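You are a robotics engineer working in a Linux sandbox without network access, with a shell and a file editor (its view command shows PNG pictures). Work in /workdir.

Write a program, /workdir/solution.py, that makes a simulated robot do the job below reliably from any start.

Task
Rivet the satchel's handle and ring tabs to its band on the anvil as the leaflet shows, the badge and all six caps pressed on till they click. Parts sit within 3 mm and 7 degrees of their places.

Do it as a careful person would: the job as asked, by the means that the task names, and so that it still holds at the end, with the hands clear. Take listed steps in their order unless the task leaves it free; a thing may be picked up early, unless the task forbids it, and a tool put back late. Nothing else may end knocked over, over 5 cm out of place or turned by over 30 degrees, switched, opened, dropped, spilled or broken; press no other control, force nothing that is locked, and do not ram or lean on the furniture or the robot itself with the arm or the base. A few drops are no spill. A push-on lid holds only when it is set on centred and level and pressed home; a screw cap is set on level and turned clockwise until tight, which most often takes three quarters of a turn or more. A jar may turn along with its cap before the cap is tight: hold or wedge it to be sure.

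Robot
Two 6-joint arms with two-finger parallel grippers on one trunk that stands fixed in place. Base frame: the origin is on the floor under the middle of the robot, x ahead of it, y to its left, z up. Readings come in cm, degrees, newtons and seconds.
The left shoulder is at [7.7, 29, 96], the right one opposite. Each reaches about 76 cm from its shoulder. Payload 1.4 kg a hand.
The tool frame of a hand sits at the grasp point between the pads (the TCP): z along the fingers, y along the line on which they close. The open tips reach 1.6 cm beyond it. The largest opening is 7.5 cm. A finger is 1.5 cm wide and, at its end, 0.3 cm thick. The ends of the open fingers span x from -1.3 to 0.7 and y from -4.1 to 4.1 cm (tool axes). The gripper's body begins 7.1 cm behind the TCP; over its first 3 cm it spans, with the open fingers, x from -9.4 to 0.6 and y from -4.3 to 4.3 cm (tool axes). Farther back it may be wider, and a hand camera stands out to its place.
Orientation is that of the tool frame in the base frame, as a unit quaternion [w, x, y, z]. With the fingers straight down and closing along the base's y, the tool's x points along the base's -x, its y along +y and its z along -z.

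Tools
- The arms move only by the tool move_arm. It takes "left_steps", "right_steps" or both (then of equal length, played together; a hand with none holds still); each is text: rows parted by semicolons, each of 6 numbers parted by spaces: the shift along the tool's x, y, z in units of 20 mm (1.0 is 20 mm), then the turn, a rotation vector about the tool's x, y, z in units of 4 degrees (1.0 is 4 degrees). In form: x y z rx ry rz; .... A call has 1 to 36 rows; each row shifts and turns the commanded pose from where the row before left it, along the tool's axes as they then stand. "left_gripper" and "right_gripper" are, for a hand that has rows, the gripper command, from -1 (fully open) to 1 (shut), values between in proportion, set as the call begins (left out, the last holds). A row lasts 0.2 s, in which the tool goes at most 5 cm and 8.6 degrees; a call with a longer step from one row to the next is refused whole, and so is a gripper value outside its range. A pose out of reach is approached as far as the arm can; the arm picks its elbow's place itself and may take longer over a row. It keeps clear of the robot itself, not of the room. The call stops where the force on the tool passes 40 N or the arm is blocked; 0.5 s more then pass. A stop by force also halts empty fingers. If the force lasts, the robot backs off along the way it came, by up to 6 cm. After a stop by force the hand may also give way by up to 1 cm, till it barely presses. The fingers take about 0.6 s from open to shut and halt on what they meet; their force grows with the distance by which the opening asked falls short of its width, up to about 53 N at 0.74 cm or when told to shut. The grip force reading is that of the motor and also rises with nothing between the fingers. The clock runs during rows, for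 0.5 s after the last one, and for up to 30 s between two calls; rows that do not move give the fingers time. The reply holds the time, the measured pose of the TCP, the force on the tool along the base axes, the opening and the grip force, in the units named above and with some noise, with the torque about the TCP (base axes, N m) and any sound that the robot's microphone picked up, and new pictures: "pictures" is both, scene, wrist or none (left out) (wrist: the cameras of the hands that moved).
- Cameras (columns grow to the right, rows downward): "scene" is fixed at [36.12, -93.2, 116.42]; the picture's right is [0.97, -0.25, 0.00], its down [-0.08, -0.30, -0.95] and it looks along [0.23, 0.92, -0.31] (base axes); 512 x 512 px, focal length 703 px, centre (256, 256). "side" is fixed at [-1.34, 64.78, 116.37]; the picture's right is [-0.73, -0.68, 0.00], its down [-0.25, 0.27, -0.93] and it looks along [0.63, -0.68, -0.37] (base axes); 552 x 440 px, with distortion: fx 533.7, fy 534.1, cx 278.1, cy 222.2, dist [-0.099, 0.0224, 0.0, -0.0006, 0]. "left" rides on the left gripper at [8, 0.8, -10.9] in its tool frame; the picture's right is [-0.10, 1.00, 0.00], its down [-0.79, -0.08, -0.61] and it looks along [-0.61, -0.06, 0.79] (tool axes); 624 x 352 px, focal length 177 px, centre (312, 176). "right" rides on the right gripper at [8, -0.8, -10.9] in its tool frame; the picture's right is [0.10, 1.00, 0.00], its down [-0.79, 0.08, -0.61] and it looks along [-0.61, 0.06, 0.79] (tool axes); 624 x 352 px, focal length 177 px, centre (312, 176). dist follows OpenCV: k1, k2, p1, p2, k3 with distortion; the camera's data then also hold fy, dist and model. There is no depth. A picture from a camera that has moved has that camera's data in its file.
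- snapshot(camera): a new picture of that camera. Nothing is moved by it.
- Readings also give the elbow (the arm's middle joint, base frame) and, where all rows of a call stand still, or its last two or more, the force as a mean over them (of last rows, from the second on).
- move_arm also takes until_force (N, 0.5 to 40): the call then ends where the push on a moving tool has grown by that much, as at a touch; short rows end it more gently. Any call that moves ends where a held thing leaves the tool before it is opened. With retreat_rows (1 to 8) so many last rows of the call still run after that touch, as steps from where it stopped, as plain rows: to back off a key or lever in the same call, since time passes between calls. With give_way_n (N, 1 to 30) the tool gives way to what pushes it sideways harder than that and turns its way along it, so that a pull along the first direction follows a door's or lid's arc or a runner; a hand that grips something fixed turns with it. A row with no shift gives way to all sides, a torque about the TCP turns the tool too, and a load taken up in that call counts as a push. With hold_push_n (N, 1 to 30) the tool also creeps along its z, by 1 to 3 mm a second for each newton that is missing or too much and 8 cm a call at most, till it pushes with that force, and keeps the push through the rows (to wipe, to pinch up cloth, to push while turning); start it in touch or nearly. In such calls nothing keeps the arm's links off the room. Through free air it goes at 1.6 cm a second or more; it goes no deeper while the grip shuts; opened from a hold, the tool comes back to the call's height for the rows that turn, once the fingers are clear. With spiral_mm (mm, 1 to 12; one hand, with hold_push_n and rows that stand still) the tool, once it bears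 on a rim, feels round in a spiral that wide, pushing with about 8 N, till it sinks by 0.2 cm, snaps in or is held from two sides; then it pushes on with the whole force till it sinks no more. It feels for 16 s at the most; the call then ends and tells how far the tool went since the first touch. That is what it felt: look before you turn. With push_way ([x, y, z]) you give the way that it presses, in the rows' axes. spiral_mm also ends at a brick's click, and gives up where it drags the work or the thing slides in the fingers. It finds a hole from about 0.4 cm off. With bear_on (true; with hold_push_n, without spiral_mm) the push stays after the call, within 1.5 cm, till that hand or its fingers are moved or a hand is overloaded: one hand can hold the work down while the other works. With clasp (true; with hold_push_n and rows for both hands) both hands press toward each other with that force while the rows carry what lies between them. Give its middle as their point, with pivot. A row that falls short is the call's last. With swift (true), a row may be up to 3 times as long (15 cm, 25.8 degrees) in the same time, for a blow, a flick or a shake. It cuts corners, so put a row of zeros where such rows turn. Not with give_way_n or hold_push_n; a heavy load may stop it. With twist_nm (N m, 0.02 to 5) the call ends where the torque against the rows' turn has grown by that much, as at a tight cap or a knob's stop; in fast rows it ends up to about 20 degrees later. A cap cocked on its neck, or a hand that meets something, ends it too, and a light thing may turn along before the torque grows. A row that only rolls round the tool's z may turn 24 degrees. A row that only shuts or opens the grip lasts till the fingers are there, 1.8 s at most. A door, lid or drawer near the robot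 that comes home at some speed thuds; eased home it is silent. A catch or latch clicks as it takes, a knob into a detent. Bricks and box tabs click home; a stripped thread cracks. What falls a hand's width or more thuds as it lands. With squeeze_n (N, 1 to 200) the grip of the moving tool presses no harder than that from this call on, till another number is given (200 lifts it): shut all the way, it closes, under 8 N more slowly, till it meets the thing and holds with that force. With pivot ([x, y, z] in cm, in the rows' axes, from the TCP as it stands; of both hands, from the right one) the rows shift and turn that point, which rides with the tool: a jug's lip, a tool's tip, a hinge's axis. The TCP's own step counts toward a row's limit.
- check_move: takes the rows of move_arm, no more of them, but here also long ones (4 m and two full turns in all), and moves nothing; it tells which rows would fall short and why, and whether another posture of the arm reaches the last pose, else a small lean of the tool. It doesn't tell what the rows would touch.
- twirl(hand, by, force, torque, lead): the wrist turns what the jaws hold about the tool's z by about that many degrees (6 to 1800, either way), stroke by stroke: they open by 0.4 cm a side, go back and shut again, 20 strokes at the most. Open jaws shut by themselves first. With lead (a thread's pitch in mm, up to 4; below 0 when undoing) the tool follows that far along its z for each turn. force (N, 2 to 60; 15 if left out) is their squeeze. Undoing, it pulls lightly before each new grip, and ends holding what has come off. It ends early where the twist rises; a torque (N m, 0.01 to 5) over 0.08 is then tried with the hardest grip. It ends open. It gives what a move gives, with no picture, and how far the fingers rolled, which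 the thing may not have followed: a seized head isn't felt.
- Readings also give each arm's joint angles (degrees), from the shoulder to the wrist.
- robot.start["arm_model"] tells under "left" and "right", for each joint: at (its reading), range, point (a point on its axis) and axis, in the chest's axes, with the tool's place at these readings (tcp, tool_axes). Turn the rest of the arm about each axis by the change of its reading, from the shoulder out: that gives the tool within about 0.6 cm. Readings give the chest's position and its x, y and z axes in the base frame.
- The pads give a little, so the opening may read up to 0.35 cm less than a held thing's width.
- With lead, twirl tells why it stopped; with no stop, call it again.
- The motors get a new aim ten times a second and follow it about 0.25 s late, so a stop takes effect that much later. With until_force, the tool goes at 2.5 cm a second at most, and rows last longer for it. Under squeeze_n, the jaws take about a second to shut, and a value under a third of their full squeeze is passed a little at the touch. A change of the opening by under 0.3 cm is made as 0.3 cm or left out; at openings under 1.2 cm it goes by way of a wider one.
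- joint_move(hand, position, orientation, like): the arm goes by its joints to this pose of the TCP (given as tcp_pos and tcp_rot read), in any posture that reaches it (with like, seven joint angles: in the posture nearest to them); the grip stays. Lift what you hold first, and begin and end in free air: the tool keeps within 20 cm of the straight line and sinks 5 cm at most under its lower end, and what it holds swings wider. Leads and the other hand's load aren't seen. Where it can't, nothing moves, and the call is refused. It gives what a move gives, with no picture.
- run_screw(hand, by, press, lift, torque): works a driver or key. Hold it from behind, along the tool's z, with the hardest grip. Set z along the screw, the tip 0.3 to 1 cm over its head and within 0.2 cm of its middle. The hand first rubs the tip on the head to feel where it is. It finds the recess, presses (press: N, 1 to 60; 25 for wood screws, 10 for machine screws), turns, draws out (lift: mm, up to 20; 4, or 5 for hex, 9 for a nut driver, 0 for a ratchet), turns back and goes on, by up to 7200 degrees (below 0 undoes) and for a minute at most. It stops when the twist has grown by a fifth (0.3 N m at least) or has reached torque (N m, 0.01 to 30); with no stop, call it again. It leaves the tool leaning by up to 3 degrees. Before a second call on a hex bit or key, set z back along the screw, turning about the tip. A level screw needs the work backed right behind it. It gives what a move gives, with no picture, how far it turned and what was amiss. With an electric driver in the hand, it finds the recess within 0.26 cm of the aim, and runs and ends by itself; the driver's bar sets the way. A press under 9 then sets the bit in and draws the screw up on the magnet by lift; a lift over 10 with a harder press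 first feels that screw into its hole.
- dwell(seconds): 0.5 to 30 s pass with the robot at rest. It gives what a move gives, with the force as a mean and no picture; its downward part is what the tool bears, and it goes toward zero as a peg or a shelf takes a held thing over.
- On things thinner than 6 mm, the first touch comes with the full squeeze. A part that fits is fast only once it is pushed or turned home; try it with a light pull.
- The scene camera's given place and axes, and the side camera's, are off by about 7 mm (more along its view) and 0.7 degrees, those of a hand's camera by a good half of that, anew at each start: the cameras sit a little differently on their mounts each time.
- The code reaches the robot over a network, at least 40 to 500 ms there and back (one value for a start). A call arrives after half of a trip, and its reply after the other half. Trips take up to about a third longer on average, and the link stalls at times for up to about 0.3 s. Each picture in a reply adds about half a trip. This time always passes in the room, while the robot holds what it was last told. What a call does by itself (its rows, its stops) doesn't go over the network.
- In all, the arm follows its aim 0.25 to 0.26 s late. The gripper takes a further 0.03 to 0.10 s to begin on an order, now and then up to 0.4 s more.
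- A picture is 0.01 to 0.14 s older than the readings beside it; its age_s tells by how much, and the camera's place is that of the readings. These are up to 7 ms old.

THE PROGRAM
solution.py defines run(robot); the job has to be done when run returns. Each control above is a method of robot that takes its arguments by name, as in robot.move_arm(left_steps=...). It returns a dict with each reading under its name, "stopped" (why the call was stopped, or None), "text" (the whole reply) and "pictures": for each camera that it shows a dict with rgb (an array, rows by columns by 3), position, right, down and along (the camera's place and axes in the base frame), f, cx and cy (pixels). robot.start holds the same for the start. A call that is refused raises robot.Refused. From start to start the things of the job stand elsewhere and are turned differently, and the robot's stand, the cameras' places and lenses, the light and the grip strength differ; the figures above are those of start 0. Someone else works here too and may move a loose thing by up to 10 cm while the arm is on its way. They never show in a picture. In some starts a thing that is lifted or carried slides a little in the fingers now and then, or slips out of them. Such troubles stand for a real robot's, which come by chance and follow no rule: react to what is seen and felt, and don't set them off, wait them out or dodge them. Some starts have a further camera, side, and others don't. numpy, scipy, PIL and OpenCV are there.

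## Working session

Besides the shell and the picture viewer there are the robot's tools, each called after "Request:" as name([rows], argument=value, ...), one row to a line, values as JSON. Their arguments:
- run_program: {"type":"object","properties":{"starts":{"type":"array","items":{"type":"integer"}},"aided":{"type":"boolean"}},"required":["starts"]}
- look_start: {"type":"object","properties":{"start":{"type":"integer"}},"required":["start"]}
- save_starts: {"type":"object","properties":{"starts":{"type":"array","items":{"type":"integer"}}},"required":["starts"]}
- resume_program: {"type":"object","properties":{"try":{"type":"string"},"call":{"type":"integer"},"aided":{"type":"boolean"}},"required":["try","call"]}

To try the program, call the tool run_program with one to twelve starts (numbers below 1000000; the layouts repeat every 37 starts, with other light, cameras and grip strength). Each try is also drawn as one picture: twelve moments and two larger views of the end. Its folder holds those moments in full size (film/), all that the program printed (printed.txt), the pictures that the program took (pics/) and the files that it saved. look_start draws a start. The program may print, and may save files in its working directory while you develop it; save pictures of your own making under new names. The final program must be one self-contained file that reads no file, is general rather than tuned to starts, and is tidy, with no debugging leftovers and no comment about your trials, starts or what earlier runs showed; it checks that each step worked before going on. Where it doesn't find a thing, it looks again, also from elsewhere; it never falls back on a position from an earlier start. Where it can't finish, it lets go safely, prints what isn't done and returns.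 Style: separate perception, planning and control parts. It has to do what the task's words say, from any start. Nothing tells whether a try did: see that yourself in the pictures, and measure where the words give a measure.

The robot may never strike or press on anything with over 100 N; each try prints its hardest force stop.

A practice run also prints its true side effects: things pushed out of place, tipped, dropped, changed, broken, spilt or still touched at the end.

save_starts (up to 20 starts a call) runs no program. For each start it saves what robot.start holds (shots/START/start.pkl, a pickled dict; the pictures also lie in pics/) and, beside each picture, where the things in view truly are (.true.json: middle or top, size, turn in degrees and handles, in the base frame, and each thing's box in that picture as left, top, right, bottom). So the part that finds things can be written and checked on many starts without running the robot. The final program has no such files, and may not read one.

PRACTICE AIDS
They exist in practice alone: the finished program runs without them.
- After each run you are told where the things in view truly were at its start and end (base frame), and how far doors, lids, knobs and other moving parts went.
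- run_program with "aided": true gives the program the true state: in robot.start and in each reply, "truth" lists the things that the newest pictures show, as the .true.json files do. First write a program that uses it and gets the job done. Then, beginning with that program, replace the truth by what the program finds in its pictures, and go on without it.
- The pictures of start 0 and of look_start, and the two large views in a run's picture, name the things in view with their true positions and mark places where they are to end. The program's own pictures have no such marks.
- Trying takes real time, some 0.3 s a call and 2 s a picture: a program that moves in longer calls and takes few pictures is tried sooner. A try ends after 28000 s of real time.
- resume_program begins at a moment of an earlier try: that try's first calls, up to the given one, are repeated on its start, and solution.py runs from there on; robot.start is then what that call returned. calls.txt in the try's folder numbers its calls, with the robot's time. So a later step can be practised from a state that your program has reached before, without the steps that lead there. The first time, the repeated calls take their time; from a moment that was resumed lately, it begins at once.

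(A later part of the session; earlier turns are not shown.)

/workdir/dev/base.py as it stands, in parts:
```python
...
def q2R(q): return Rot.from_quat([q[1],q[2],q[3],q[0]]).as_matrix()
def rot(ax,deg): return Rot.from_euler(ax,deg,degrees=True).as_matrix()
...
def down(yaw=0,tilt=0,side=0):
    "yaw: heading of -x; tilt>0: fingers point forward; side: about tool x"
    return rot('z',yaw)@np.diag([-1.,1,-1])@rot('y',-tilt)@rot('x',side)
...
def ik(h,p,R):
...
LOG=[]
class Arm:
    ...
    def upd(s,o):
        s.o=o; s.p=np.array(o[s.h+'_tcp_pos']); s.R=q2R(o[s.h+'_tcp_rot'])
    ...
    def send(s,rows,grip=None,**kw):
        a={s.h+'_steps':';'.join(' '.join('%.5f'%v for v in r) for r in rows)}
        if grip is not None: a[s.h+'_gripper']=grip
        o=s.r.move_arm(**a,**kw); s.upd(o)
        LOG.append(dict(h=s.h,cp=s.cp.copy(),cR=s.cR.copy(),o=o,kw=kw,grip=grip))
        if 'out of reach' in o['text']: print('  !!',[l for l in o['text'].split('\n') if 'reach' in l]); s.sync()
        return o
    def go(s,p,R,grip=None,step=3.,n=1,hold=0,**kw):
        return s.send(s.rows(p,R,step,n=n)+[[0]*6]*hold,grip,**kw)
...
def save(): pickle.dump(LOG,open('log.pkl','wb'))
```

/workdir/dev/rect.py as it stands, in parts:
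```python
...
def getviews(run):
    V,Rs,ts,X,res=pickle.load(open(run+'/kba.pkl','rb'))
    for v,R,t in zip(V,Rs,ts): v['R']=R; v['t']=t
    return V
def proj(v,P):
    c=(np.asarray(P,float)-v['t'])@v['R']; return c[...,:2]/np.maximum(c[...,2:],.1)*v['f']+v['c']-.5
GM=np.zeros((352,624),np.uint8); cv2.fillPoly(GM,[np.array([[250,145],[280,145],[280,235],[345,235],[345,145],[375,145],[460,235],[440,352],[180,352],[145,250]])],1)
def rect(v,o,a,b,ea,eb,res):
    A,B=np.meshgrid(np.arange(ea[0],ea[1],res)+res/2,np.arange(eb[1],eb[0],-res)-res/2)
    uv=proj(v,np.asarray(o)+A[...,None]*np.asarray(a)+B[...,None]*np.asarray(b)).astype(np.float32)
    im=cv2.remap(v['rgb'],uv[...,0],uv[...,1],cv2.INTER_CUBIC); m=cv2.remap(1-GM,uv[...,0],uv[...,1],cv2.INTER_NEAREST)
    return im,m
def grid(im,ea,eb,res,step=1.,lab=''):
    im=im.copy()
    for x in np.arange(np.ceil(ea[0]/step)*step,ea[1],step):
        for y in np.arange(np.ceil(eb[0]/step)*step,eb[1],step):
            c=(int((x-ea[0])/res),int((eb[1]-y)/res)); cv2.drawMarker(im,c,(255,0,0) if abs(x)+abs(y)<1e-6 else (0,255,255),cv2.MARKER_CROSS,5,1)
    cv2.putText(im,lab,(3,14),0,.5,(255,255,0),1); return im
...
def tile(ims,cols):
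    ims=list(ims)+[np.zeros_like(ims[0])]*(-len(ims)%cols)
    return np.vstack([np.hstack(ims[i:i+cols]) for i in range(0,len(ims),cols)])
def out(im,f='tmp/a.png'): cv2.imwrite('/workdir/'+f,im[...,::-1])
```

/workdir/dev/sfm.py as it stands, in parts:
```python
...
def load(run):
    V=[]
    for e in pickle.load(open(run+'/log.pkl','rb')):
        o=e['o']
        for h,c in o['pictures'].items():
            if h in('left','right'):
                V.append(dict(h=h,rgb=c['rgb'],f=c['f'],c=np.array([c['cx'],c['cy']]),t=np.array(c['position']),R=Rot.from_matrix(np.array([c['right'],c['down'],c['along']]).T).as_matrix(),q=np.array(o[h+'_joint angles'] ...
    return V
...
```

View /workdir/tmp/a.png

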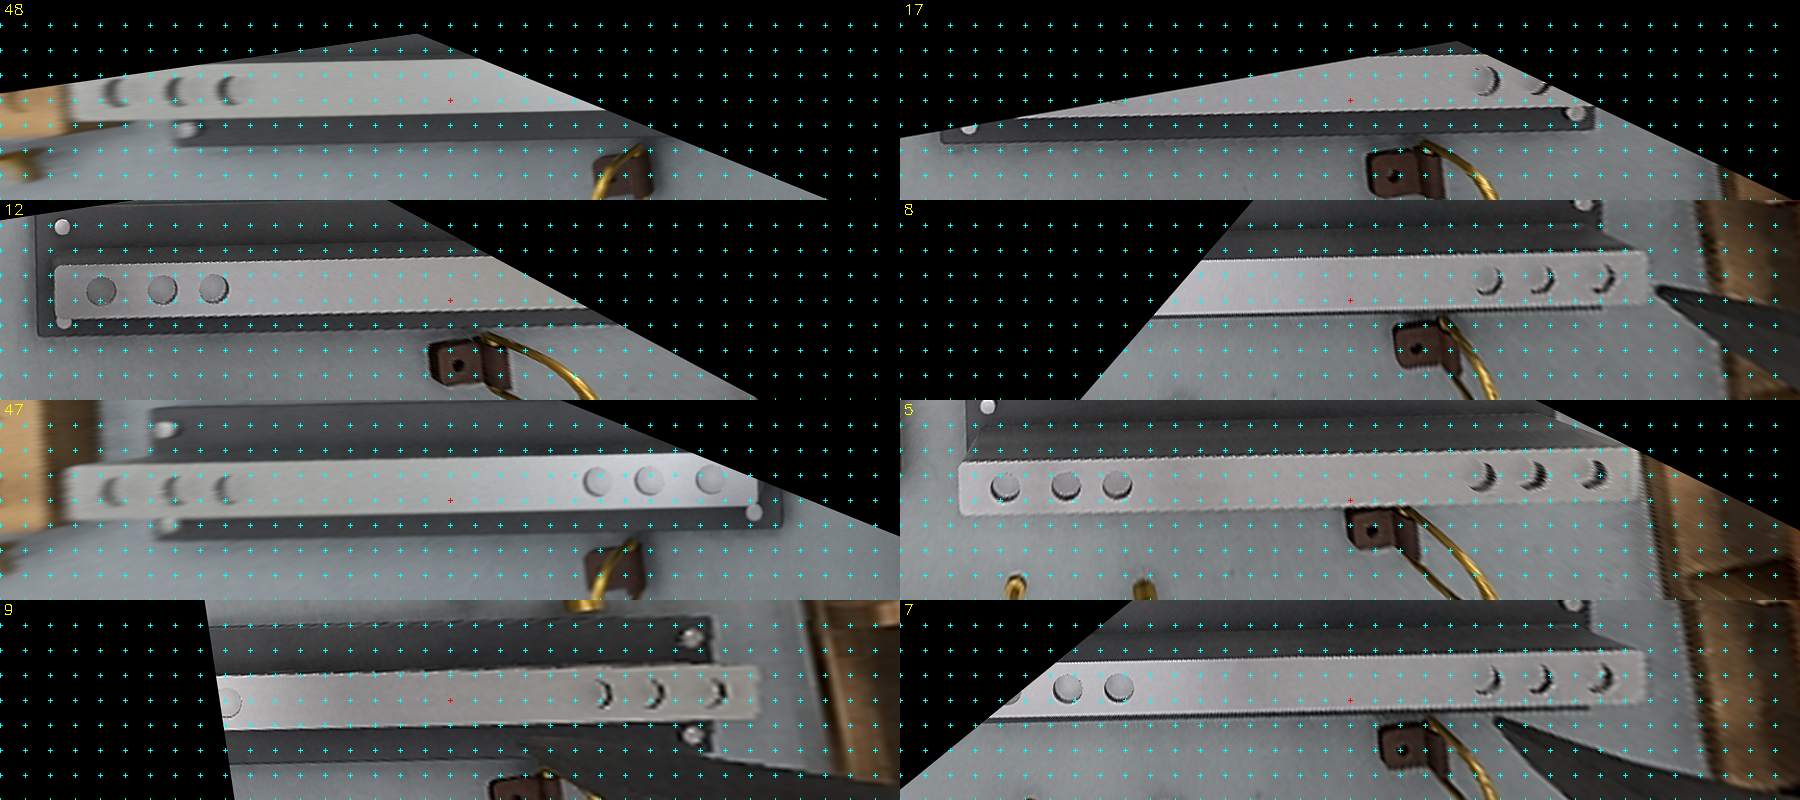

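```bash
cd /workdir; cat dev/base.py > solution.py; cat >> solution.py <<'E'
def run(robot):
    a=Arm(robot,'right'); rng=np.random.default_rng(0)
    P=np.array([48,-10,84.]); R=down(20,15)
    a.go(P,R)
    def tag(t): LOG[-1]['tag']=t
    # ramps
    for ax in range(3):
        for d in [.04]*14+[-.04]*14:
            a.go(a.cp+np.eye(3)[ax]*d,R); tag('ramp%d'%ax)
    for i in range(6):
        a.upd(robot.dwell(seconds=2)); LOG.append(dict(h='right',cp=a.cp.copy(),cR=a.cR.copy(),o=a.o,tag='dwell'))
    for name,amp,n,per in [('plain',0,0,1),('d4_16',.4,16,4),('d3_24',.3,24,4),('d4_16p2',.4,16,2),('d6_16p2',.6,24,2),('d3_24p6',.3,24,6)]:
        for k in range(12):
            T=P+rng.uniform(-1.5,1.5,3)
            rows=a.rows(T,R)
            for i in range(n):
                s=amp*(1-(i+1)/n); ph=2*np.pi*i/per
                d=np.array([np.cos(ph),np.cos(ph+.5),np.cos(ph-.7)])*s
                rows+=a.rows(T+d,rot('xyz',np.array([1,-1,1])*np.cos(ph)*s*2)@R)
            a.send(rows+[[0]*6]); tag(name)
    save()
E
```

```text
(no output)
```

Request:
run_program(starts=[0,5], aided=true)

```text
start 0: the program ran to its end; ended at 438 s after 163 calls; force stops 0; side effects: none; picture: runs/006_start0/film.png
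truly, at the start (base frame, cm): stiffening strip middle [53.3, 29.8, 76.1], turned 10.0 degrees; leather band middle [54.5, 23.2, 76.2], turned 10.0 degrees; rivet post middle [62.4, -20.1, 74.8], turned 134.0 degrees; rivet post middle [44.4, -18.9, 74.8], turned -88.0 degrees; rivet post middle [56.7, -24.3, 74.4], turned -106.0 degrees; rivet post middle [60.8, -13.7, 74.8], turned -179.0 degrees; rivet post middle [34.7, -8.2, 74.8], turned 99.0 degrees; rivet post middle [66.5, -17.4, 74.8], turned -147.0 degrees; leather handle middle [69.7, 3.1, 76.7], turned 72.0 degrees; ring tab middle [39.9, 12.7, 75.5], turned -160.0 degrees; ring tab middle [57.7, 5.5, 75.5], turned 96.0 degrees; rivet cap middle [69.0, -24.1, 74.5], turned -178.0 degrees; rivet cap middle [48.4, 8.0, 74.6], turned -87.0 degrees; rivet cap middle [33.7, -24.8, 74.5], turned -141.0 degrees; rivet cap middle [47.6, 2.9, 74.5], turned 72.0 degrees; rivet cap middle [61.2, -6.9, 74.5], turned -24.0 degrees
truly, at the end (base frame, cm): stiffening strip middle [53.3, 29.8, 76.1], turned 10.0 degrees; leather band middle [54.5, 23.2, 76.2], turned 10.0 degrees; rivet post middle [62.4, -20.1, 74.8], turned 134.0 degrees; rivet post middle [44.4, -18.9, 74.8], turned -88.0 degrees; rivet post middle [56.7, -24.3, 74.4], turned -106.0 degrees; rivet post middle [60.8, -13.7, 74.8], turned -179.0 degrees; rivet post middle [34.7, -8.2, 74.8], turned 99.0 degrees; rivet post middle [66.5, -17.4, 74.8], turned -147.0 degrees; leather handle middle [69.7, 3.1, 76.7], turned 72.0 degrees; ring tab middle [39.9, 12.7, 75.5], turned -160.0 degrees; ring tab middle [57.7, 5.5, 75.5], turned 96.0 degrees; rivet cap middle [69.0, -24.1, 74.5], turned -178.0 degrees; rivet cap middle [48.4, 8.0, 74.6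], turned -87.0 degrees; rivet cap middle [33.7, -24.8, 74.5], turned -141.0 degrees; rivet cap middle [47.6, 2.9, 74.5], turned 72.0 degrees; rivet cap middle [61.2, -6.9, 74.5], turned -24.0 degrees

start 5: the program ran to its end; ended at 450 s after 163 calls; force stops 0; side effects: none; picture: runs/006_start5/film.png
truly, at the start (base frame, cm): stiffening strip middle [59.6, 30.1, 76.1], turned -20.0 degrees; leather band middle [57.4, 23.8, 76.2], turned -20.0 degrees; rivet post middle [45.5, -27.7, 74.8], turned 73.0 degrees; rivet post middle [47.8, -9.4, 74.8], turned -14.0 degrees; rivet post middle [56.7, -28.1, 74.8], turned 173.0 degrees; rivet post middle [37.7, 8.2, 74.8], turned -122.0 degrees; rivet post middle [39.7, -21.3, 74.8], turned -47.0 degrees; rivet post middle [47.6, 5.7, 74.8], turned 75.0 degrees; leather handle middle [71.3, 4.9, 76.7], turned 102.0 degrees; ring tab middle [43.1, 7.3, 75.5], turned 167.0 degrees; ring tab middle [63.1, 0.4, 75.5], turned 175.0 degrees; rivet cap middle [40.7, -2.9, 74.5], turned -161.0 degrees; rivet cap middle [41.2, -9.6, 74.5], turned -24.0 degrees; rivet cap middle [65.2, -5.9, 74.5], turned -150.0 degrees; rivet cap middle [67.7, -19.9, 74.5], turned -91.0 degrees; rivet cap middle [50.5, -6.4, 74.5], turned 154.0 degrees
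truly, at the end (base frame, cm): stiffening strip middle [59.6, 30.1, 76.1], turned -20.0 degrees; leather band middle [57.4, 23.8, 76.2], turned -20.0 degrees; rivet post middle [45.5, -27.7, 74.8], turned 73.0 degrees; rivet post middle [47.8, -9.4, 74.8], turned -14.0 degrees; rivet post middle [56.7, -28.1, 74.8], turned 173.0 degrees; rivet post middle [37.7, 8.2, 74.8], turned -122.0 degrees; rivet post middle [39.7, -21.3, 74.8], turned -47.0 degrees; rivet post middle [47.6, 5.7, 74.8], turned 75.0 degrees; leather handle middle [71.3, 4.9, 76.7], turned 102.0 degrees; ring tab middle [43.1, 7.3, 75.5], turned 167.0 degrees; ring tab middle [63.1, 0.4, 75.5], turned 175.0 degrees; rivet cap middle [40.7, -2.9, 74.5], turned -161.0 degrees; rivet cap middle [41.2, -9.6, 74.5], turned -24.0 degrees; rivet cap middle [65.2, -5.9, 74.5], turned -150.0 degrees; rivet cap middle [67.7, -19.9, 74.5], turned -91.0 degrees; rivet cap middle [50.5, -6.4, 74.5], turned 154.0 degrees
```

```bash
cd /workdir; cat > tmp/an.py <<'E'
import sys; sys.path.insert(0,'dev')
from cal import *
for run in sys.argv[1:]:
    L=pickle.load(open(run+'/log.pkl','rb')); by={}
    for e in L:
        o=e['o'];p=np.array(o['right_tcp_pos']);R=q2R(o['right_tcp_rot'])
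        by.setdefault(e.get('tag'),[]).append(np.r_[p-e['cp'],ik('right',p,R)-ik('right',e['cp'],e['cR']),p,o['right_joint angles']])
    for t,l in by.items():
        l=np.array(l)
        if t and t.startswith('ramp') and run==sys.argv[1]:
            print(t); print(np.c_[l[:,9:12],l[:,[12,13,15,16,17,18]],l[:,3:9].round(2)][:,:])
        elif t=='dwell': print(l[:,9:12])
        else: print(t,'mean',l[:,:9].mean(0),'\n    sd',l[:,:9].std(0))
E
python3 tmp/an.py runs/006_start0 runs/007_start5 2>&1 | cut -c1-150
```

```text
None mean [-0.19   0.15   0.32   0.323 -0.709  0.505 -0.043  0.233  0.3  ] 
    sd [0. 0. 0. 0. 0. 0. 0. 0. 0.]
ramp0
[[ 47.98  -9.85  84.32  25.7   43.3   75.5   45.9   91.6    5.5    0.25  -0.43   0.02   0.16   0.21   0.23]
 [ 47.98  -9.85  84.32  25.7   43.3   75.5   45.9   91.6    5.5    0.27  -0.52   0.17   0.1    0.22   0.25]
 [ 48.04  -9.84  84.26  25.6   43.5   75.3   46.    91.6    5.5    0.27  -0.43   0.16   0.02   0.23   0.36]
 [ 48.05  -9.88  84.26  25.6   43.5   75.3   46.    91.6    5.5    0.24  -0.54   0.35  -0.06   0.23   0.33]
 [ 48.06  -9.89  84.27  25.6   43.5   75.3   46.    91.6    5.5    0.25  -0.62   0.47  -0.1    0.23   0.34]
 [ 48.13  -9.86  84.24  25.6   43.7   75.1   46.    91.6    5.5    0.26  -0.5    0.34  -0.09   0.23   0.35]
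 [ 48.31  -9.87  84.22  25.5   44.    74.6   46.1   91.6    5.4    0.18  -0.31   0.06  -0.11   0.26   0.38]
 [ 48.28  -9.83  84.18  25.6   44.    74.6   46.1   91.6    5.5    0.27  -0.39   0.3   -0.26   0.26   0.35]
 [ 48.28  -9.83  84.18  25.5   44.    74.6   46.1   91.6    5.5    0.29  -0.48   0.45  -0.33   0.27   0.37]
 [ 48.38  -9.79  84.21  25.5   44.3   74.    46.4   91.6    5.5    0.3   -0.33   0.11  -0.14   0.27   0.39]
 [ 48.38  -9.79  84.22  25.5   44.3   74.    46.4   91.6    5.5    0.32  -0.42   0.25  -0.19   0.28   0.41]
 [ 48.4   -9.8   84.2   25.5   44.3   74.    46.4   91.6    5.4    0.32  -0.46   0.37  -0.27   0.28   0.41]
 [ 48.54  -9.84  84.14  25.4   44.6   73.6   46.5   91.6    5.4    0.23  -0.25   0.14  -0.25   0.25   0.31]
 [ 48.54  -9.83  84.14  25.4   44.6   73.6   46.5   91.6    5.4    0.26  -0.33   0.28  -0.31   0.26   0.34]
 [ 48.53  -9.82  84.15  25.4   44.6   73.6   46.5   91.6    5.4    0.25  -0.26   0.13  -0.23   0.26   0.34]
 [ 48.53  -9.82  84.14  25.4   44.6   73.6   46.5   91.6    5.4    0.23  -0.16  -0.01  -0.19   0.25   0.32]
 [ 48.49  -9.88  84.11  25.4   44.5   73.8   46.4   91.6    5.4    0.15  -0.1   -0.06  -0.09   0.22   0.36]
 [ 48.46  -9.81  84.09  25.5   44.6   73.8   46.4   91.6    5.4    0.23   0.01  -0.21  -0.05   0.22   0.32]
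 [ 48.27  -9.96  83.86  25.4   44.5   74.4   46.2   91.6    5.3    0.12  -0.09   0.49  -0.42   0.13   0.24]
 [ 48.24  -9.93  83.82  25.5   44.6   74.4   46.2   91.6    5.4    0.13   0.1    0.24  -0.25   0.11   0.26]
 [ 48.16  -9.95  83.85  25.5   44.6   74.3   46.5   91.5    5.3    0.16   0.23  -0.07   0.19   0.15   0.17]
 [ 48.15  -9.95  83.86  25.5   44.5   74.4   46.5   91.5    5.3    0.18   0.32  -0.25   0.31   0.27   0.18]
 [ 48.06 -10.02  83.8   25.5   44.4   74.7   46.4   91.5    5.3    0.12   0.28  -0.06   0.26   0.22   0.13]
 [ 48.06 -10.02  83.8   25.5   44.4   74.7   46.4   91.5    5.3    0.1    0.37  -0.22   0.33   0.21   0.11]
 [ 47.98 -10.01  83.74  25.5   44.4   75.    46.2   91.5    5.3    0.13   0.33  -0.01   0.16   0.22   0.14]
 [ 47.9  -10.01  83.77  25.5   44.2   75.3   46.1   91.5    5.3    0.16   0.23   0.1    0.15   0.21   0.05]
 [ 47.9  -10.01  83.76  25.5   44.2   75.3   46.1   91.5    5.3    0.13   0.32  -0.04   0.2    0.21   0.03]
 [ 47.9  -10.01  83.76  25.5   44.2   75.3   46.1   91.5    5.3    0.11   0.41  -0.19   0.26   0.2    0.01]]
ramp1
[[47.88 -9.97 83.77 25.6  44.2  75.3  46.1  91.6   5.3   0.12  0.36 -0.13  0.25  0.21  0.02]
 [47.86 -9.92 83.77 25.7  44.2  75.3  46.1  91.6   5.4   0.15  0.33 -0.07  0.22  0.21  0.04]
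 [47.87 -9.95 83.77 25.6  44.2  75.3  46.1  91.6   5.4   0.06  0.28  0.02  0.18  0.19 -0.04]
 [47.87 -9.95 83.77 25.6  44.1  75.3  46.1  91.6   5.4   0.02  0.24  0.09  0.15  0.18 -0.08]
 [47.84 -9.95 83.69 25.6  44.2  75.5  46.   91.6   5.4  -0.01  0.18  0.37 -0.08  0.17 -0.11]
 [47.81 -9.9  83.72 25.7  44.2  75.4  46.   91.6   5.5   0.02  0.11  0.43 -0.06  0.18 -0.08]
 [47.81 -9.9  83.72 25.7  44.1  75.4  46.   91.6   5.5  -0.08  0.15  0.36  0.05  0.01 -0.16]
 [47.83 -9.84 83.74 25.8  44.2  75.3  46.1  91.6   5.5  -0.06  0.09  0.43 -0.07  0.05 -0.14]
 [47.89 -9.73 83.89 25.9  44.2  75.   46.2  91.6   5.6  -0.04  0.05  0.15  0.11 -0.03 -0.11]
 [47.86 -9.65 83.91 26.   44.2  74.9  46.2  91.6   5.7   0.02  0.01  0.16  0.13 -0.01 -0.06]
 [47.87 -9.65 83.91 26.   44.2  74.9  46.2  91.6   5.7  -0.03 -0.01  0.2   0.12 -0.02 -0.1 ]
 [47.87 -9.64 83.92 26.   44.2  74.9  46.2  91.6   5.7  -0.05 -0.17  0.47 -0.12 -0.   -0.15]
 [47.94 -9.61 83.95 26.   44.2  74.8  46.2  91.6   5.7  -0.13 -0.19  0.45 -0.22 -0.09 -0.11]
 [47.92 -9.53 83.99 26.   44.2  74.7  46.2  91.6   5.8  -0.07 -0.22  0.4  -0.14 -0.08 -0.16]
 [47.91 -9.51 83.97 26.1  44.2  74.7  46.2  91.6   5.8  -0.01 -0.15  0.33 -0.12 -0.05  0.03]
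 [47.94 -9.43 84.01 26.1  44.2  74.7  46.2  91.6   5.8   0.12  0.01 -0.04  0.08 -0.04  0.02]
 [47.96 -9.48 84.01 26.1  44.2  74.7  46.2  91.6   5.8   0.09  0.03 -0.09  0.1  -0.03  0.1 ]
 [47.97 -9.51 84.01 26.   44.2  74.7  46.2  91.6   5.8   0.1   0.07 -0.14  0.12 -0.03  0.11]
 [47.94 -9.55 83.94 26.   44.2  74.9  46.1  91.6   5.8   0.11  0.06  0.03 -0.03 -0.02  0.14]
 [47.93 -9.62 83.93 25.9  44.1  75.   46.1  91.6   5.8   0.12  0.04  0.08 -0.03  0.1   0.25]
 [47.9  -9.63 83.88 25.9  44.2  75.   46.1  91.6   5.7   0.16  0.15 -0.01  0.05  0.07  0.19]
 [47.9  -9.63 83.88 25.9  44.2  75.   46.1  91.6   5.7   0.2   0.2  -0.08  0.09  0.08  0.23]
 [47.9  -9.64 83.88 25.9  44.2  75.   46.1  91.6   5.7   0.24  0.23 -0.13  0.11  0.09  0.26]
 [47.88 -9.67 83.91 25.9  44.   75.1  46.1  91.6   5.7   0.26  0.18 -0.11  0.14  0.1   0.28]
 [47.88 -9.7  83.89 25.9  44.1  75.1  46.1  91.6   5.7   0.27  0.2  -0.11  0.11  0.1   0.29]
 [47.88 -9.7  83.89 25.9  44.1  75.1  46.1  91.6   5.7   0.32  0.24 -0.18  0.14  0.11  0.34]
 [47.84 -9.81 83.76 25.8  44.1  75.3  46.   91.6   5.6   0.28  0.41 -0.2   0.24  0.15  0.29]
 [47.84 -9.81 83.78 25.8  44.1  75.4  46.   91.6   5.6   0.32  0.44 -0.29  0.31  0.16  0.34]]
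ramp2
[[ 47.86  -9.8   83.86  25.8   44.1   75.1   46.2   91.6    5.6    0.32   0.47  -0.43   0.42   0.16   0.34]
 [ 47.87  -9.8   83.87  25.8   44.1   75.1   46.2   91.6    5.6    0.33   0.4   -0.24   0.18   0.19   0.34]
 [ 47.87  -9.83  83.87  25.7   44.1   75.2   46.2   91.6    5.6    0.29   0.4   -0.13   0.08   0.18   0.31]
 [ 47.87  -9.82  83.89  25.8   44.    75.2   46.2   91.6    5.6    0.31   0.42  -0.13   0.05   0.19   0.32]
 [ 47.78  -9.84  83.93  25.8   43.8   75.4   46.2   91.6    5.6    0.33   0.21   0.25  -0.11   0.19   0.34]
 [ 47.79  -9.86  83.94  25.8   43.8   75.4   46.2   91.6    5.5    0.3    0.22   0.29  -0.17   0.19   0.32]
 [ 47.76  -9.85  83.93  25.8   43.9   75.4   46.2   91.6    5.5    0.33   0.31   0.24  -0.1    0.15   0.23]
 [ 47.74  -9.85  83.96  25.8   43.8   75.4   46.3   91.6    5.5    0.32   0.39   0.13   0.05   0.12   0.23]
 [ 47.74  -9.85  83.96  25.8   43.8   75.4   46.3   91.6    5.5    0.32   0.41   0.18  -0.02   0.12   0.23]
 [ 47.74  -9.85  83.96  25.8   43.8   75.4   46.3   91.6    5.5    0.32   0.44   0.23  -0.1    0.12   0.23]
 [ 47.74 -10.    84.07  25.6   43.7   75.4   46.5   91.5    5.4    0.15   0.23   0.42  -0.09   0.09   0.18]
 [ 47.73  -9.98  84.07  25.7   43.7   75.3   46.6   91.6    5.5    0.18   0.25   0.48  -0.17   0.09   0.21]
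 [ 47.73  -9.92  84.1   25.7   43.7   75.3   46.6   91.6    5.5    0.26   0.22   0.57  -0.34   0.13   0.17]
 [ 47.74  -9.92  84.1   25.7   43.7   75.3   46.6   91.6    5.5    0.26   0.26   0.59  -0.39   0.13   0.16]
 [ 47.74  -9.92  84.11  25.7   43.7   75.3   46.6   91.6    5.5    0.26   0.23   0.52  -0.3    0.13   0.16]
 [ 47.82  -9.99  84.16  25.6   43.7   75.2   46.7   91.5    5.4    0.17   0.3    0.19  -0.01   0.23   0.18]
 [ 47.82  -9.98  84.16  25.6   43.7   75.2   46.7   91.6    5.4    0.18   0.29   0.12   0.08   0.24   0.19]
 [ 47.85  -9.95  84.15  25.6   43.7   75.2   46.5   91.6    5.4    0.18   0.23   0.16  -0.05   0.14   0.08]
 [ 47.85  -9.95  84.15  25.6   43.7   75.2   46.5   91.6    5.4    0.18   0.2    0.11   0.03   0.14   0.08]
 [ 47.84  -9.94  84.14  25.7   43.7   75.2   46.5   91.6    5.4    0.22   0.31  -0.16   0.33   0.23   0.12]
 [ 47.87  -9.99  84.13  25.6   43.7   75.2   46.5   91.6    5.4    0.11   0.27  -0.16   0.34   0.11   0.13]
 [ 47.87  -9.98  84.15  25.6   43.7   75.2   46.5   91.6    5.4    0.17   0.17  -0.11   0.31   0.26   0.17]
 [ 47.9   -9.93  84.15  25.7   43.7   75.2   46.4   91.6    5.4    0.15   0.07  -0.03   0.14   0.05   0.04]
 [ 47.91  -9.95  84.15  25.6   43.7   75.2   46.4   91.6    5.4    0.12   0.05  -0.08   0.22   0.04   0.01]
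 [ 47.91  -9.95  84.15  25.6   43.7   75.2   46.4   91.6    5.4    0.12   0.02  -0.13   0.29   0.04   0.01]
 [ 47.91  -9.95  84.15  25.6   43.7   75.2   46.4   91.6    5.4    0.12  -0.    -0.18   0.37   0.04   0.01]
 [ 47.9   -9.81  84.16  25.8   43.7   75.2   46.2   91.6    5.4    0.31  -0.12  -0.06   0.16   0.14   0.07]
 [ 47.99  -9.85  84.13  25.7   43.7   75.2   46.1   91.6    5.4    0.22  -0.09  -0.13   0.09   0.16   0.09]]
[[47.99 -9.85 84.13]
 [47.98 -9.85 84.12]
 [47.98 -9.86 84.11]
 [47.98 -9.86 84.11]
 [47.97 -9.86 84.1 ]
 [47.97 -9.86 84.1 ]]
plain mean [-0.117  0.111 -0.045  0.257 -0.001  0.102  0.011  0.243  0.17 ] 
    sd [0.085 0.131 0.267 0.132 0.455 0.391 0.236 0.113 0.151]
d4_16 mean [-0.106  0.039  0.09   0.11  -0.249  0.221  0.027  0.04   0.051] 
    sd [0.039 0.043 0.095 0.059 0.132 0.121 0.168 0.101 0.089]
d3_24 mean [-0.26  -0.027  0.253  0.121 -0.762  0.746  0.013  0.06   0.104] 
    sd [0.07  0.06  0.086 0.05  0.151 0.377 0.251 0.103 0.113]
d4_16p2 mean [-0.419 -0.237  0.174 -0.035 -1.062  1.436 -0.186 -0.002 -0.029] 
    sd [0.04  0.086 0.079 0.1   0.135 0.267 0.228 0.096 0.148]
d6_16p2 mean [-0.375 -0.499  0.117 -0.356 -1.462  2.289 -0.882 -0.052 -0.215] 
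    sd [0.043 0.102 0.114 0.108 0.193 0.482 0.412 0.108 0.12 ]
d3_24p6 mean [-0.285 -0.677 -0.038 -0.674 -1.394  2.536 -1.299 -0.313 -0.552] 
    sd [0.068 0.037 0.122 0.089 0.087 0.271 0.209 0.145 0.137]
Traceback (most recent call last):
  File "/workdir/tmp/an.py", line 4, in <module>
    L=pickle.load(open(run+'/log.pkl','rb')); by={}
                  ~~~~^^^^^^^^^^^^^^^^^^^^^
FileNotFoundError: [Errno 2] No such file or directory: 'runs/007_start5/log.pkl'
```

```bash
cd /workdir; python3 tmp/an.py runs/006_start0 runs/006_start5 2>&1 | tail -26| cut -c1-150; cat dev/base.py > solution.py; cat >> solution.py <<'E'
def run(robot):
    a=Arm(robot,'right'); rng=np.random.default_rng(0)
    P=np.array([48,-10,84.]); R=down(0,15)
    a.go(P,R)
    def tag(t): LOG[-1]['tag']=t
    for i in range(10): a.send([[0]*6]); tag('zero')
    for i in range(16): a.send([[0,.001*(-1)**i,0,0,0,0]]); tag('tiny')
    for i in range(16): a.send([[0,.01*(-1)**i,0,0,0,0]]); tag('small')
    for i in range(3): a.send([[0,.004,0,0,0,0]]*36); tag('r004')
    for i in range(3): a.send([[0,.0104,0,0,0,0],[0,-.0096,0,0,0,0]]*18); tag('r0004')
    for i in range(4): a.send([[0,.3,0,0,0,0],[0,-.3,0,0,0,0]]*10); tag('osc')
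    for i in range(4): a.send([[0,.3,0,0,0,.5],[0,-.3,0,0,0,-.5]]*10); tag('oscrot')
    for i in range(4): a.send([[0,0,0,0,0,0],[0,0,0,0,0,0]]*10); tag('zeros')
    save()
    for e in LOG: print(e.get('tag'),e['o']['right_tcp_pos'],e['o']['right_joint angles'],e['o'].get('right_mean force'))
E
```

```text
None mean [-0.12   0.18   0.32   0.262 -0.455  0.056  0.229  0.092  0.372] 
    sd [0. 0. 0. 0. 0. 0. 0. 0. 0.]
ramp0 mean [ 0.041  0.043  0.025  0.102  0.145 -0.313  0.193  0.209 -0.012] 
    sd [0.068 0.069 0.182 0.078 0.328 0.283 0.177 0.067 0.09 ]
ramp1 mean [-0.05  -0.093 -0.175 -0.044  0.262 -0.074  0.162  0.048 -0.169] 
    sd [0.045 0.122 0.116 0.134 0.17  0.172 0.099 0.07  0.226]
ramp2 mean [-0.094  0.027 -0.243  0.13   0.33  -0.034  0.057  0.175  0.133] 
    sd [0.056 0.029 0.151 0.041 0.158 0.174 0.162 0.065 0.047]
[[48.02 -9.96 84.11]
 [48.02 -9.96 84.1 ]
 [48.02 -9.96 84.1 ]
 [48.02 -9.96 84.09]
 [48.02 -9.97 84.09]
 [48.02 -9.97 84.09]]
plain mean [-0.042  0.061 -0.21   0.119  0.251  0.046 -0.151  0.101  0.061] 
    sd [0.118 0.134 0.285 0.16  0.371 0.424 0.315 0.158 0.151]
d4_16 mean [-0.068 -0.044  0.079  0.03  -0.097 -0.03   0.277  0.121  0.001] 
    sd [0.035 0.063 0.123 0.072 0.158 0.146 0.189 0.078 0.118]
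d3_24 mean [-0.205 -0.099  0.24   0.025 -0.597  0.481  0.223  0.078  0.031] 
    sd [0.045 0.026 0.056 0.055 0.148 0.229 0.172 0.091 0.122]
d4_16p2 mean [-0.32  -0.277  0.229 -0.117 -0.974  1.156 -0.032  0.03  -0.085] 
    sd [0.025 0.084 0.09  0.097 0.184 0.32  0.251 0.096 0.147]
d6_16p2 mean [-0.352 -0.53   0.067 -0.411 -1.274  2.067 -0.71  -0.078 -0.228] 
    sd [0.03  0.086 0.102 0.107 0.169 0.39  0.317 0.138 0.136]
d3_24p6 mean [-0.247 -0.726 -0.04  -0.732 -1.268  2.314 -1.11  -0.264 -0.535] 
    sd [0.062 0.056 0.121 0.08  0.115 0.346 0.285 0.141 0.122]
```

Request:
run_program(starts=[0], aided=true)

```text
start 0: the program ran to its end; ended at 150 s after 61 calls; force stops 0; side effects: none; picture: runs/007_start0/film.png
truly, at the start (base frame, cm): stiffening strip middle [53.3, 29.8, 76.1], turned 10.0 degrees; leather band middle [54.5, 23.2, 76.2], turned 10.0 degrees; rivet post middle [62.4, -20.1, 74.8], turned 134.0 degrees; rivet post middle [44.4, -18.9, 74.8], turned -88.0 degrees; rivet post middle [56.7, -24.3, 74.4], turned -106.0 degrees; rivet post middle [60.8, -13.7, 74.8], turned -179.0 degrees; rivet post middle [34.7, -8.2, 74.8], turned 99.0 degrees; rivet post middle [66.5, -17.4, 74.8], turned -147.0 degrees; leather handle middle [69.7, 3.1, 76.7], turned 72.0 degrees; ring tab middle [39.9, 12.7, 75.5], turned -160.0 degrees; ring tab middle [57.7, 5.5, 75.5], turned 96.0 degrees; rivet cap middle [69.0, -24.1, 74.5], turned -178.0 degrees; rivet cap middle [48.4, 8.0, 74.6], turned -87.0 degrees; rivet cap middle [33.7, -24.8, 74.5], turned -141.0 degrees; rivet cap middle [47.6, 2.9, 74.5], turned 72.0 degrees; rivet cap middle [61.2, -6.9, 74.5], turned -24.0 degrees
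truly, at the end (base frame, cm): stiffening strip middle [53.3, 29.8, 76.1], turned 10.0 degrees; leather band middle [54.5, 23.2, 76.2], turned 10.0 degrees; rivet post middle [62.4, -20.1, 74.8], turned 134.0 degrees; rivet post middle [44.4, -18.9, 74.8], turned -88.0 degrees; rivet post middle [56.7, -24.3, 74.4], turned -106.0 degrees; rivet post middle [60.8, -13.7, 74.8], turned -179.0 degrees; rivet post middle [34.7, -8.2, 74.8], turned 99.0 degrees; rivet post middle [66.5, -17.4, 74.8], turned -147.0 degrees; leather handle middle [69.7, 3.1, 76.7], turned 72.0 degrees; ring tab middle [39.9, 12.7, 75.5], turned -160.0 degrees; ring tab middle [57.7, 5.5, 75.5], turned 96.0 degrees; rivet cap middle [69.0, -24.1, 74.5], turned -178.0 degrees; rivet cap middle [48.4, 8.0, 74.6], turned -87.0 degrees; rivet cap middle [33.7, -24.8, 74.5], turned -141.0 degrees; rivet cap middle [47.6, 2.9, 74.5], turned 72.0 degrees; rivet cap middle [61.2, -6.9, 74.5], turned -24.0 degrees
.88, 84.25] [25.6, 43.8, 0.0, 74.6, 47.8, 96.3, 24.7] None
small [47.98, -9.91, 84.26] [25.6, 43.8, 0.0, 74.6, 47.8, 96.3, 24.7] None
small [47.98, -9.89, 84.26] [25.6, 43.8, 0.0, 74.6, 47.8, 96.3, 24.7] None
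small [48.02, -9.95, 84.26] [25.5, 43.8, 0.0, 74.6, 47.7, 96.3, 24.8] None
small [48.0, -9.91, 84.26] [25.5, 43.8, 0.0, 74.6, 47.7, 96.3, 24.8] None
small [47.91, -9.96, 84.07] [25.6, 43.8, 0.0, 75.1, 47.4, 96.3, 24.8] None
small [47.91, -9.96, 84.06] [25.6, 43.8, 0.0, 75.1, 47.4, 96.3, 24.8] None
small [47.94, -9.97, 84.07] [25.5, 43.8, 0.0, 75.0, 47.5, 96.3, 24.8] None
small [47.94, -9.97, 84.08] [25.5, 43.8, 0.0, 75.0, 47.5, 96.3, 24.8] None
small [47.94, -9.97, 84.08] [25.5, 43.8, 0.0, 75.0, 47.5, 96.3, 24.8] None
small [47.94, -9.97, 84.08] [25.5, 43.8, 0.0, 75.0, 47.5, 96.3, 24.8] None
small [48.05, -9.87, 84.14] [25.6, 44.0, 0.0, 74.6, 47.6, 96.3, 24.8] None
small [48.07, -9.9, 84.15] [25.5, 44.0, 0.0, 74.6, 47.6, 96.3, 24.8] None
small [48.07, -9.9, 84.14] [25.5, 44.0, 0.0, 74.6, 47.6, 96.3, 24.8] None
small [48.07, -9.9, 84.14] [25.5, 44.0, 0.0, 74.6, 47.6, 96.3, 24.8] None
r004 [48.01, -9.63, 84.15] [25.8, 44.2, 0.0, 74.2, 47.8, 96.3, 25.0] None
r004 [48.08, -9.26, 84.21] [26.2, 44.6, 0.0, 73.3, 48.3, 96.3, 25.4] None
r004 [48.0, -8.91, 84.07] [26.6, 45.1, 0.0, 72.8, 48.4, 96.4, 25.7] None
r0004 [47.98, -8.79, 84.09] [26.8, 45.2, 0.0, 72.6, 48.6, 96.4, 25.9] None
r0004 [47.83, -8.86, 83.83] [26.8, 45.3, 0.0, 73.0, 48.5, 96.4, 25.9] None
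r0004 [47.95, -8.82, 83.98] [26.7, 45.3, 0.0, 72.6, 48.6, 96.4, 25.9] None
osc [47.99, -8.91, 83.95] [26.7, 45.5, 0.0, 72.3, 48.9, 96.6, 25.9] None
osc [47.86, -8.77, 83.78] [26.9, 45.7, 0.0, 72.5, 48.8, 96.7, 26.1] None
osc [48.09, -8.81, 83.92] [26.7, 45.8, 0.0, 72.0, 48.9, 96.7, 25.8] None
osc [47.78, -8.79, 83.68] [26.9, 45.5, 0.0, 73.0, 48.4, 96.7, 26.1] None
oscrot [47.63, -8.82, 83.64] [27.0, 45.2, 0.0, 73.5, 48.2, 96.7, 26.3] None
oscrot [47.72, -8.63, 83.97] [27.1, 44.9, 0.0, 73.5, 48.1, 96.7, 26.4] None
oscrot [47.36, -8.81, 83.71] [27.1, 44.6, 0.0, 74.6, 47.8, 96.8, 26.4] None
oscrot [47.25, -8.8, 83.86] [27.2, 44.1, 0.0, 75.0, 47.6, 96.8, 26.4] None
zeros [47.24, -8.8, 83.84] [27.3, 44.1, 0.0, 75.0, 47.6, 96.8, 26.4] [0.29, 0.3, 0.05]
zeros [47.24, -8.81, 83.83] [27.2, 44.1, 0.0, 75.1, 47.6, 96.8, 26.4] [0.41, 0.19, 0.05]
zeros [47.24, -8.81, 83.83] [27.2, 44.1, 0.0, 75.1, 47.6, 96.8, 26.4] [0.3, 0.24, 0.06]
zeros [47.24, -8.82, 83.83] [27.2, 44.1, 0.0, 75.1, 47.6, 96.8, 26.4] [0.21, 0.13, -0.07]
```

```bash
cd /workdir; cat runs/007_start0/printed.txt | tr -d '[],'
```

```text
None 47.87 -9.92 84.34 25.5 43.5 0.0 74.9 47.7 96.1 24.7 None
zero 47.93 -9.87 84.37 25.6 43.6 0.0 74.8 47.8 96.0 24.7 -1.23 -0.54 -0.27
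zero 47.93 -9.87 84.38 25.6 43.6 0.0 74.8 47.8 96.0 24.7 -0.97 -0.54 0.05
zero 47.93 -9.87 84.38 25.6 43.6 0.0 74.8 47.8 96.0 24.7 -0.74 -0.67 0.22
zero 47.93 -9.87 84.38 25.6 43.6 0.0 74.8 47.8 96.0 24.7 -0.82 -0.39 -0.43
zero 47.94 -9.86 84.38 25.6 43.6 0.0 74.8 47.8 96.0 24.7 -0.91 -0.42 -0.22
zero 47.94 -9.86 84.38 25.6 43.6 0.0 74.8 47.8 96.0 24.7 -1.03 -0.63 0.04
zero 47.94 -9.86 84.38 25.6 43.6 0.0 74.7 47.8 96.0 24.7 -0.56 -0.44 -0.04
zero 47.94 -9.86 84.38 25.6 43.6 0.0 74.7 47.8 96.0 24.7 -0.8 -0.3 -0.02
zero 47.94 -9.86 84.38 25.6 43.6 0.0 74.7 47.8 96.0 24.7 -0.74 -0.3 0.18
zero 47.94 -9.86 84.38 25.6 43.6 0.0 74.7 47.8 96.0 24.7 -0.71 -0.82 -0.14
tiny 47.94 -9.86 84.38 25.6 43.6 0.0 74.7 47.8 96.0 24.7 -0.79 -0.45 -0.16
tiny 47.95 -9.86 84.38 25.6 43.6 0.0 74.7 47.8 96.0 24.7 -0.8 -0.07 0.04
tiny 47.95 -9.86 84.38 25.6 43.6 0.0 74.7 47.8 96.0 24.7 -0.66 -0.18 0.01
tiny 47.95 -9.85 84.38 25.6 43.6 0.0 74.7 47.8 96.0 24.7 -0.77 -0.49 0.13
tiny 47.95 -9.85 84.38 25.6 43.6 0.0 74.7 47.8 96.0 24.7 -0.81 -0.39 -0.04
tiny 47.95 -9.85 84.38 25.6 43.6 0.0 74.7 47.8 96.0 24.7 -0.5 -0.45 0.08
tiny 47.95 -9.85 84.38 25.6 43.6 0.0 74.7 47.8 96.0 24.7 -0.84 -0.41 -0.13
tiny 47.95 -9.85 84.38 25.6 43.6 0.0 74.7 47.8 96.0 24.7 -0.65 -0.62 -0.23
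tiny 47.95 -9.85 84.38 25.6 43.6 0.0 74.7 47.8 96.0 24.7 -0.6 -0.37 0.03
tiny 47.96 -9.85 84.38 25.6 43.6 0.0 74.7 47.8 96.0 24.7 -0.64 -0.58 0.08
tiny 47.96 -9.85 84.38 25.6 43.6 0.0 74.7 47.8 96.0 24.7 -0.38 -0.63 0.05
tiny 47.96 -9.85 84.38 25.6 43.6 0.0 74.7 47.8 96.0 24.7 -0.8 -0.14 0.2
tiny 47.96 -9.85 84.38 25.6 43.6 0.0 74.7 47.8 96.0 24.7 -0.82 -0.38 0.14
tiny 47.96 -9.85 84.38 25.6 43.6 0.0 74.7 47.8 96.0 24.7 -0.58 -0.25 0.07
tiny 47.96 -9.85 84.38 25.6 43.6 0.0 74.7 47.8 96.0 24.7 -0.36 -0.31 -0.22
tiny 47.96 -9.84 84.38 25.6 43.6 0.0 74.7 47.8 96.0 24.7 -0.69 -0.42 -0.23
small 47.96 -9.84 84.38 25.6 43.6 0.0 74.7 47.8 96.0 24.7 None
small 47.96 -9.88 84.25 25.6 43.8 0.0 74.6 47.8 96.3 24.7 None
small 47.98 -9.91 84.26 25.6 43.8 0.0 74.6 47.8 96.3 24.7 None
small 47.98 -9.89 84.26 25.6 43.8 0.0 74.6 47.8 96.3 24.7 None
small 48.02 -9.95 84.26 25.5 43.8 0.0 74.6 47.7 96.3 24.8 None
small 48.0 -9.91 84.26 25.5 43.8 0.0 74.6 47.7 96.3 24.8 None
small 47.91 -9.96 84.07 25.6 43.8 0.0 75.1 47.4 96.3 24.8 None
small 47.91 -9.96 84.06 25.6 43.8 0.0 75.1 47.4 96.3 24.8 None
small 47.94 -9.97 84.07 25.5 43.8 0.0 75.0 47.5 96.3 24.8 None
small 47.94 -9.97 84.08 25.5 43.8 0.0 75.0 47.5 96.3 24.8 None
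small 47.94 -9.97 84.08 25.5 43.8 0.0 75.0 47.5 96.3 24.8 None
small 47.94 -9.97 84.08 25.5 43.8 0.0 75.0 47.5 96.3 24.8 None
small 48.05 -9.87 84.14 25.6 44.0 0.0 74.6 47.6 96.3 24.8 None
small 48.07 -9.9 84.15 25.5 44.0 0.0 74.6 47.6 96.3 24.8 None
small 48.07 -9.9 84.14 25.5 44.0 0.0 74.6 47.6 96.3 24.8 None
small 48.07 -9.9 84.14 25.5 44.0 0.0 74.6 47.6 96.3 24.8 None
r004 48.01 -9.63 84.15 25.8 44.2 0.0 74.2 47.8 96.3 25.0 None
r004 48.08 -9.26 84.21 26.2 44.6 0.0 73.3 48.3 96.3 25.4 None
r004 48.0 -8.91 84.07 26.6 45.1 0.0 72.8 48.4 96.4 25.7 None
r0004 47.98 -8.79 84.09 26.8 45.2 0.0 72.6 48.6 96.4 25.9 None
r0004 47.83 -8.86 83.83 26.8 45.3 0.0 73.0 48.5 96.4 25.9 None
r0004 47.95 -8.82 83.98 26.7 45.3 0.0 72.6 48.6 96.4 25.9 None
osc 47.99 -8.91 83.95 26.7 45.5 0.0 72.3 48.9 96.6 25.9 None
osc 47.86 -8.77 83.78 26.9 45.7 0.0 72.5 48.8 96.7 26.1 None
osc 48.09 -8.81 83.92 26.7 45.8 0.0 72.0 48.9 96.7 25.8 None
osc 47.78 -8.79 83.68 26.9 45.5 0.0 73.0 48.4 96.7 26.1 None
oscrot 47.63 -8.82 83.64 27.0 45.2 0.0 73.5 48.2 96.7 26.3 None
oscrot 47.72 -8.63 83.97 27.1 44.9 0.0 73.5 48.1 96.7 26.4 None
oscrot 47.36 -8.81 83.71 27.1 44.6 0.0 74.6 47.8 96.8 26.4 None
oscrot 47.25 -8.8 83.86 27.2 44.1 0.0 75.0 47.6 96.8 26.4 None
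zeros 47.24 -8.8 83.84 27.3 44.1 0.0 75.0 47.6 96.8 26.4 0.29 0.3 0.05
zeros 47.24 -8.81 83.83 27.2 44.1 0.0 75.1 47.6 96.8 26.4 0.41 0.19 0.05
zeros 47.24 -8.81 83.83 27.2 44.1 0.0 75.1 47.6 96.8 26.4 0.3 0.24 0.06
zeros 47.24 -8.82 83.83 27.2 44.1 0.0 75.1 47.6 96.8 26.4 0.21 0.13 -0.07
```

```bash
cd /workdir; cat >> dev/rect.py <<'E'
def facing(v,o,ext,res,lab='',step=.5):
    "view of the plane through o that faces the camera, z up"
    o=np.array(o,float); d=o-v['t']; d/=np.linalg.norm(d); a=np.cross(d,[0,0,1.]); a/=np.linalg.norm(a); b=np.cross(a,d)
    im,m=rect(v,o,a,b,(-ext,ext),(-ext,ext),res); return grid(im,(-ext,ext),(-ext,ext),res,step,lab+' el%.0f'%np.degrees(np.arcsin(-d[2])))
def near(V,o,k,hand=None):
    sc=[]
    for i,v in enumerate(V):
        uv=proj(v,o); d=v['t']-o; z=-d@v['R'][:,2]
        if hand and v['h']!=hand or z<1: continue
        if not(12<uv[0]<612 and 12<uv[1]<340) or GM[int(uv[1]),int(uv[0])]: continue
        sc.append((z*(1.4 if v['h']=='left' else 1),i))
    return [i for s,i in sorted(sc)[:k]]
E
python3 - <<'E'
import sys; sys.path.insert(0,'dev')
from rect import *
V=getviews('runs/005_start0')
ims=[]
for o,e in [((62.3,-20.4,74.7),1.3),((60.8,-14,74.7),1.3),((47.6,2.7,74.4),1.3),((39.9,12.6,75.3),2.6),((57.7,5.3,75.3),2.6),((43.5,2.9,75.3),2.6)]:
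    for i in near(V,np.array(o),6): ims.append(facing(V[i],o,e,e/140,str(i),.5 if e<2 else 1))
out(tile(ims,6))
E
```

```text
(no output)
```

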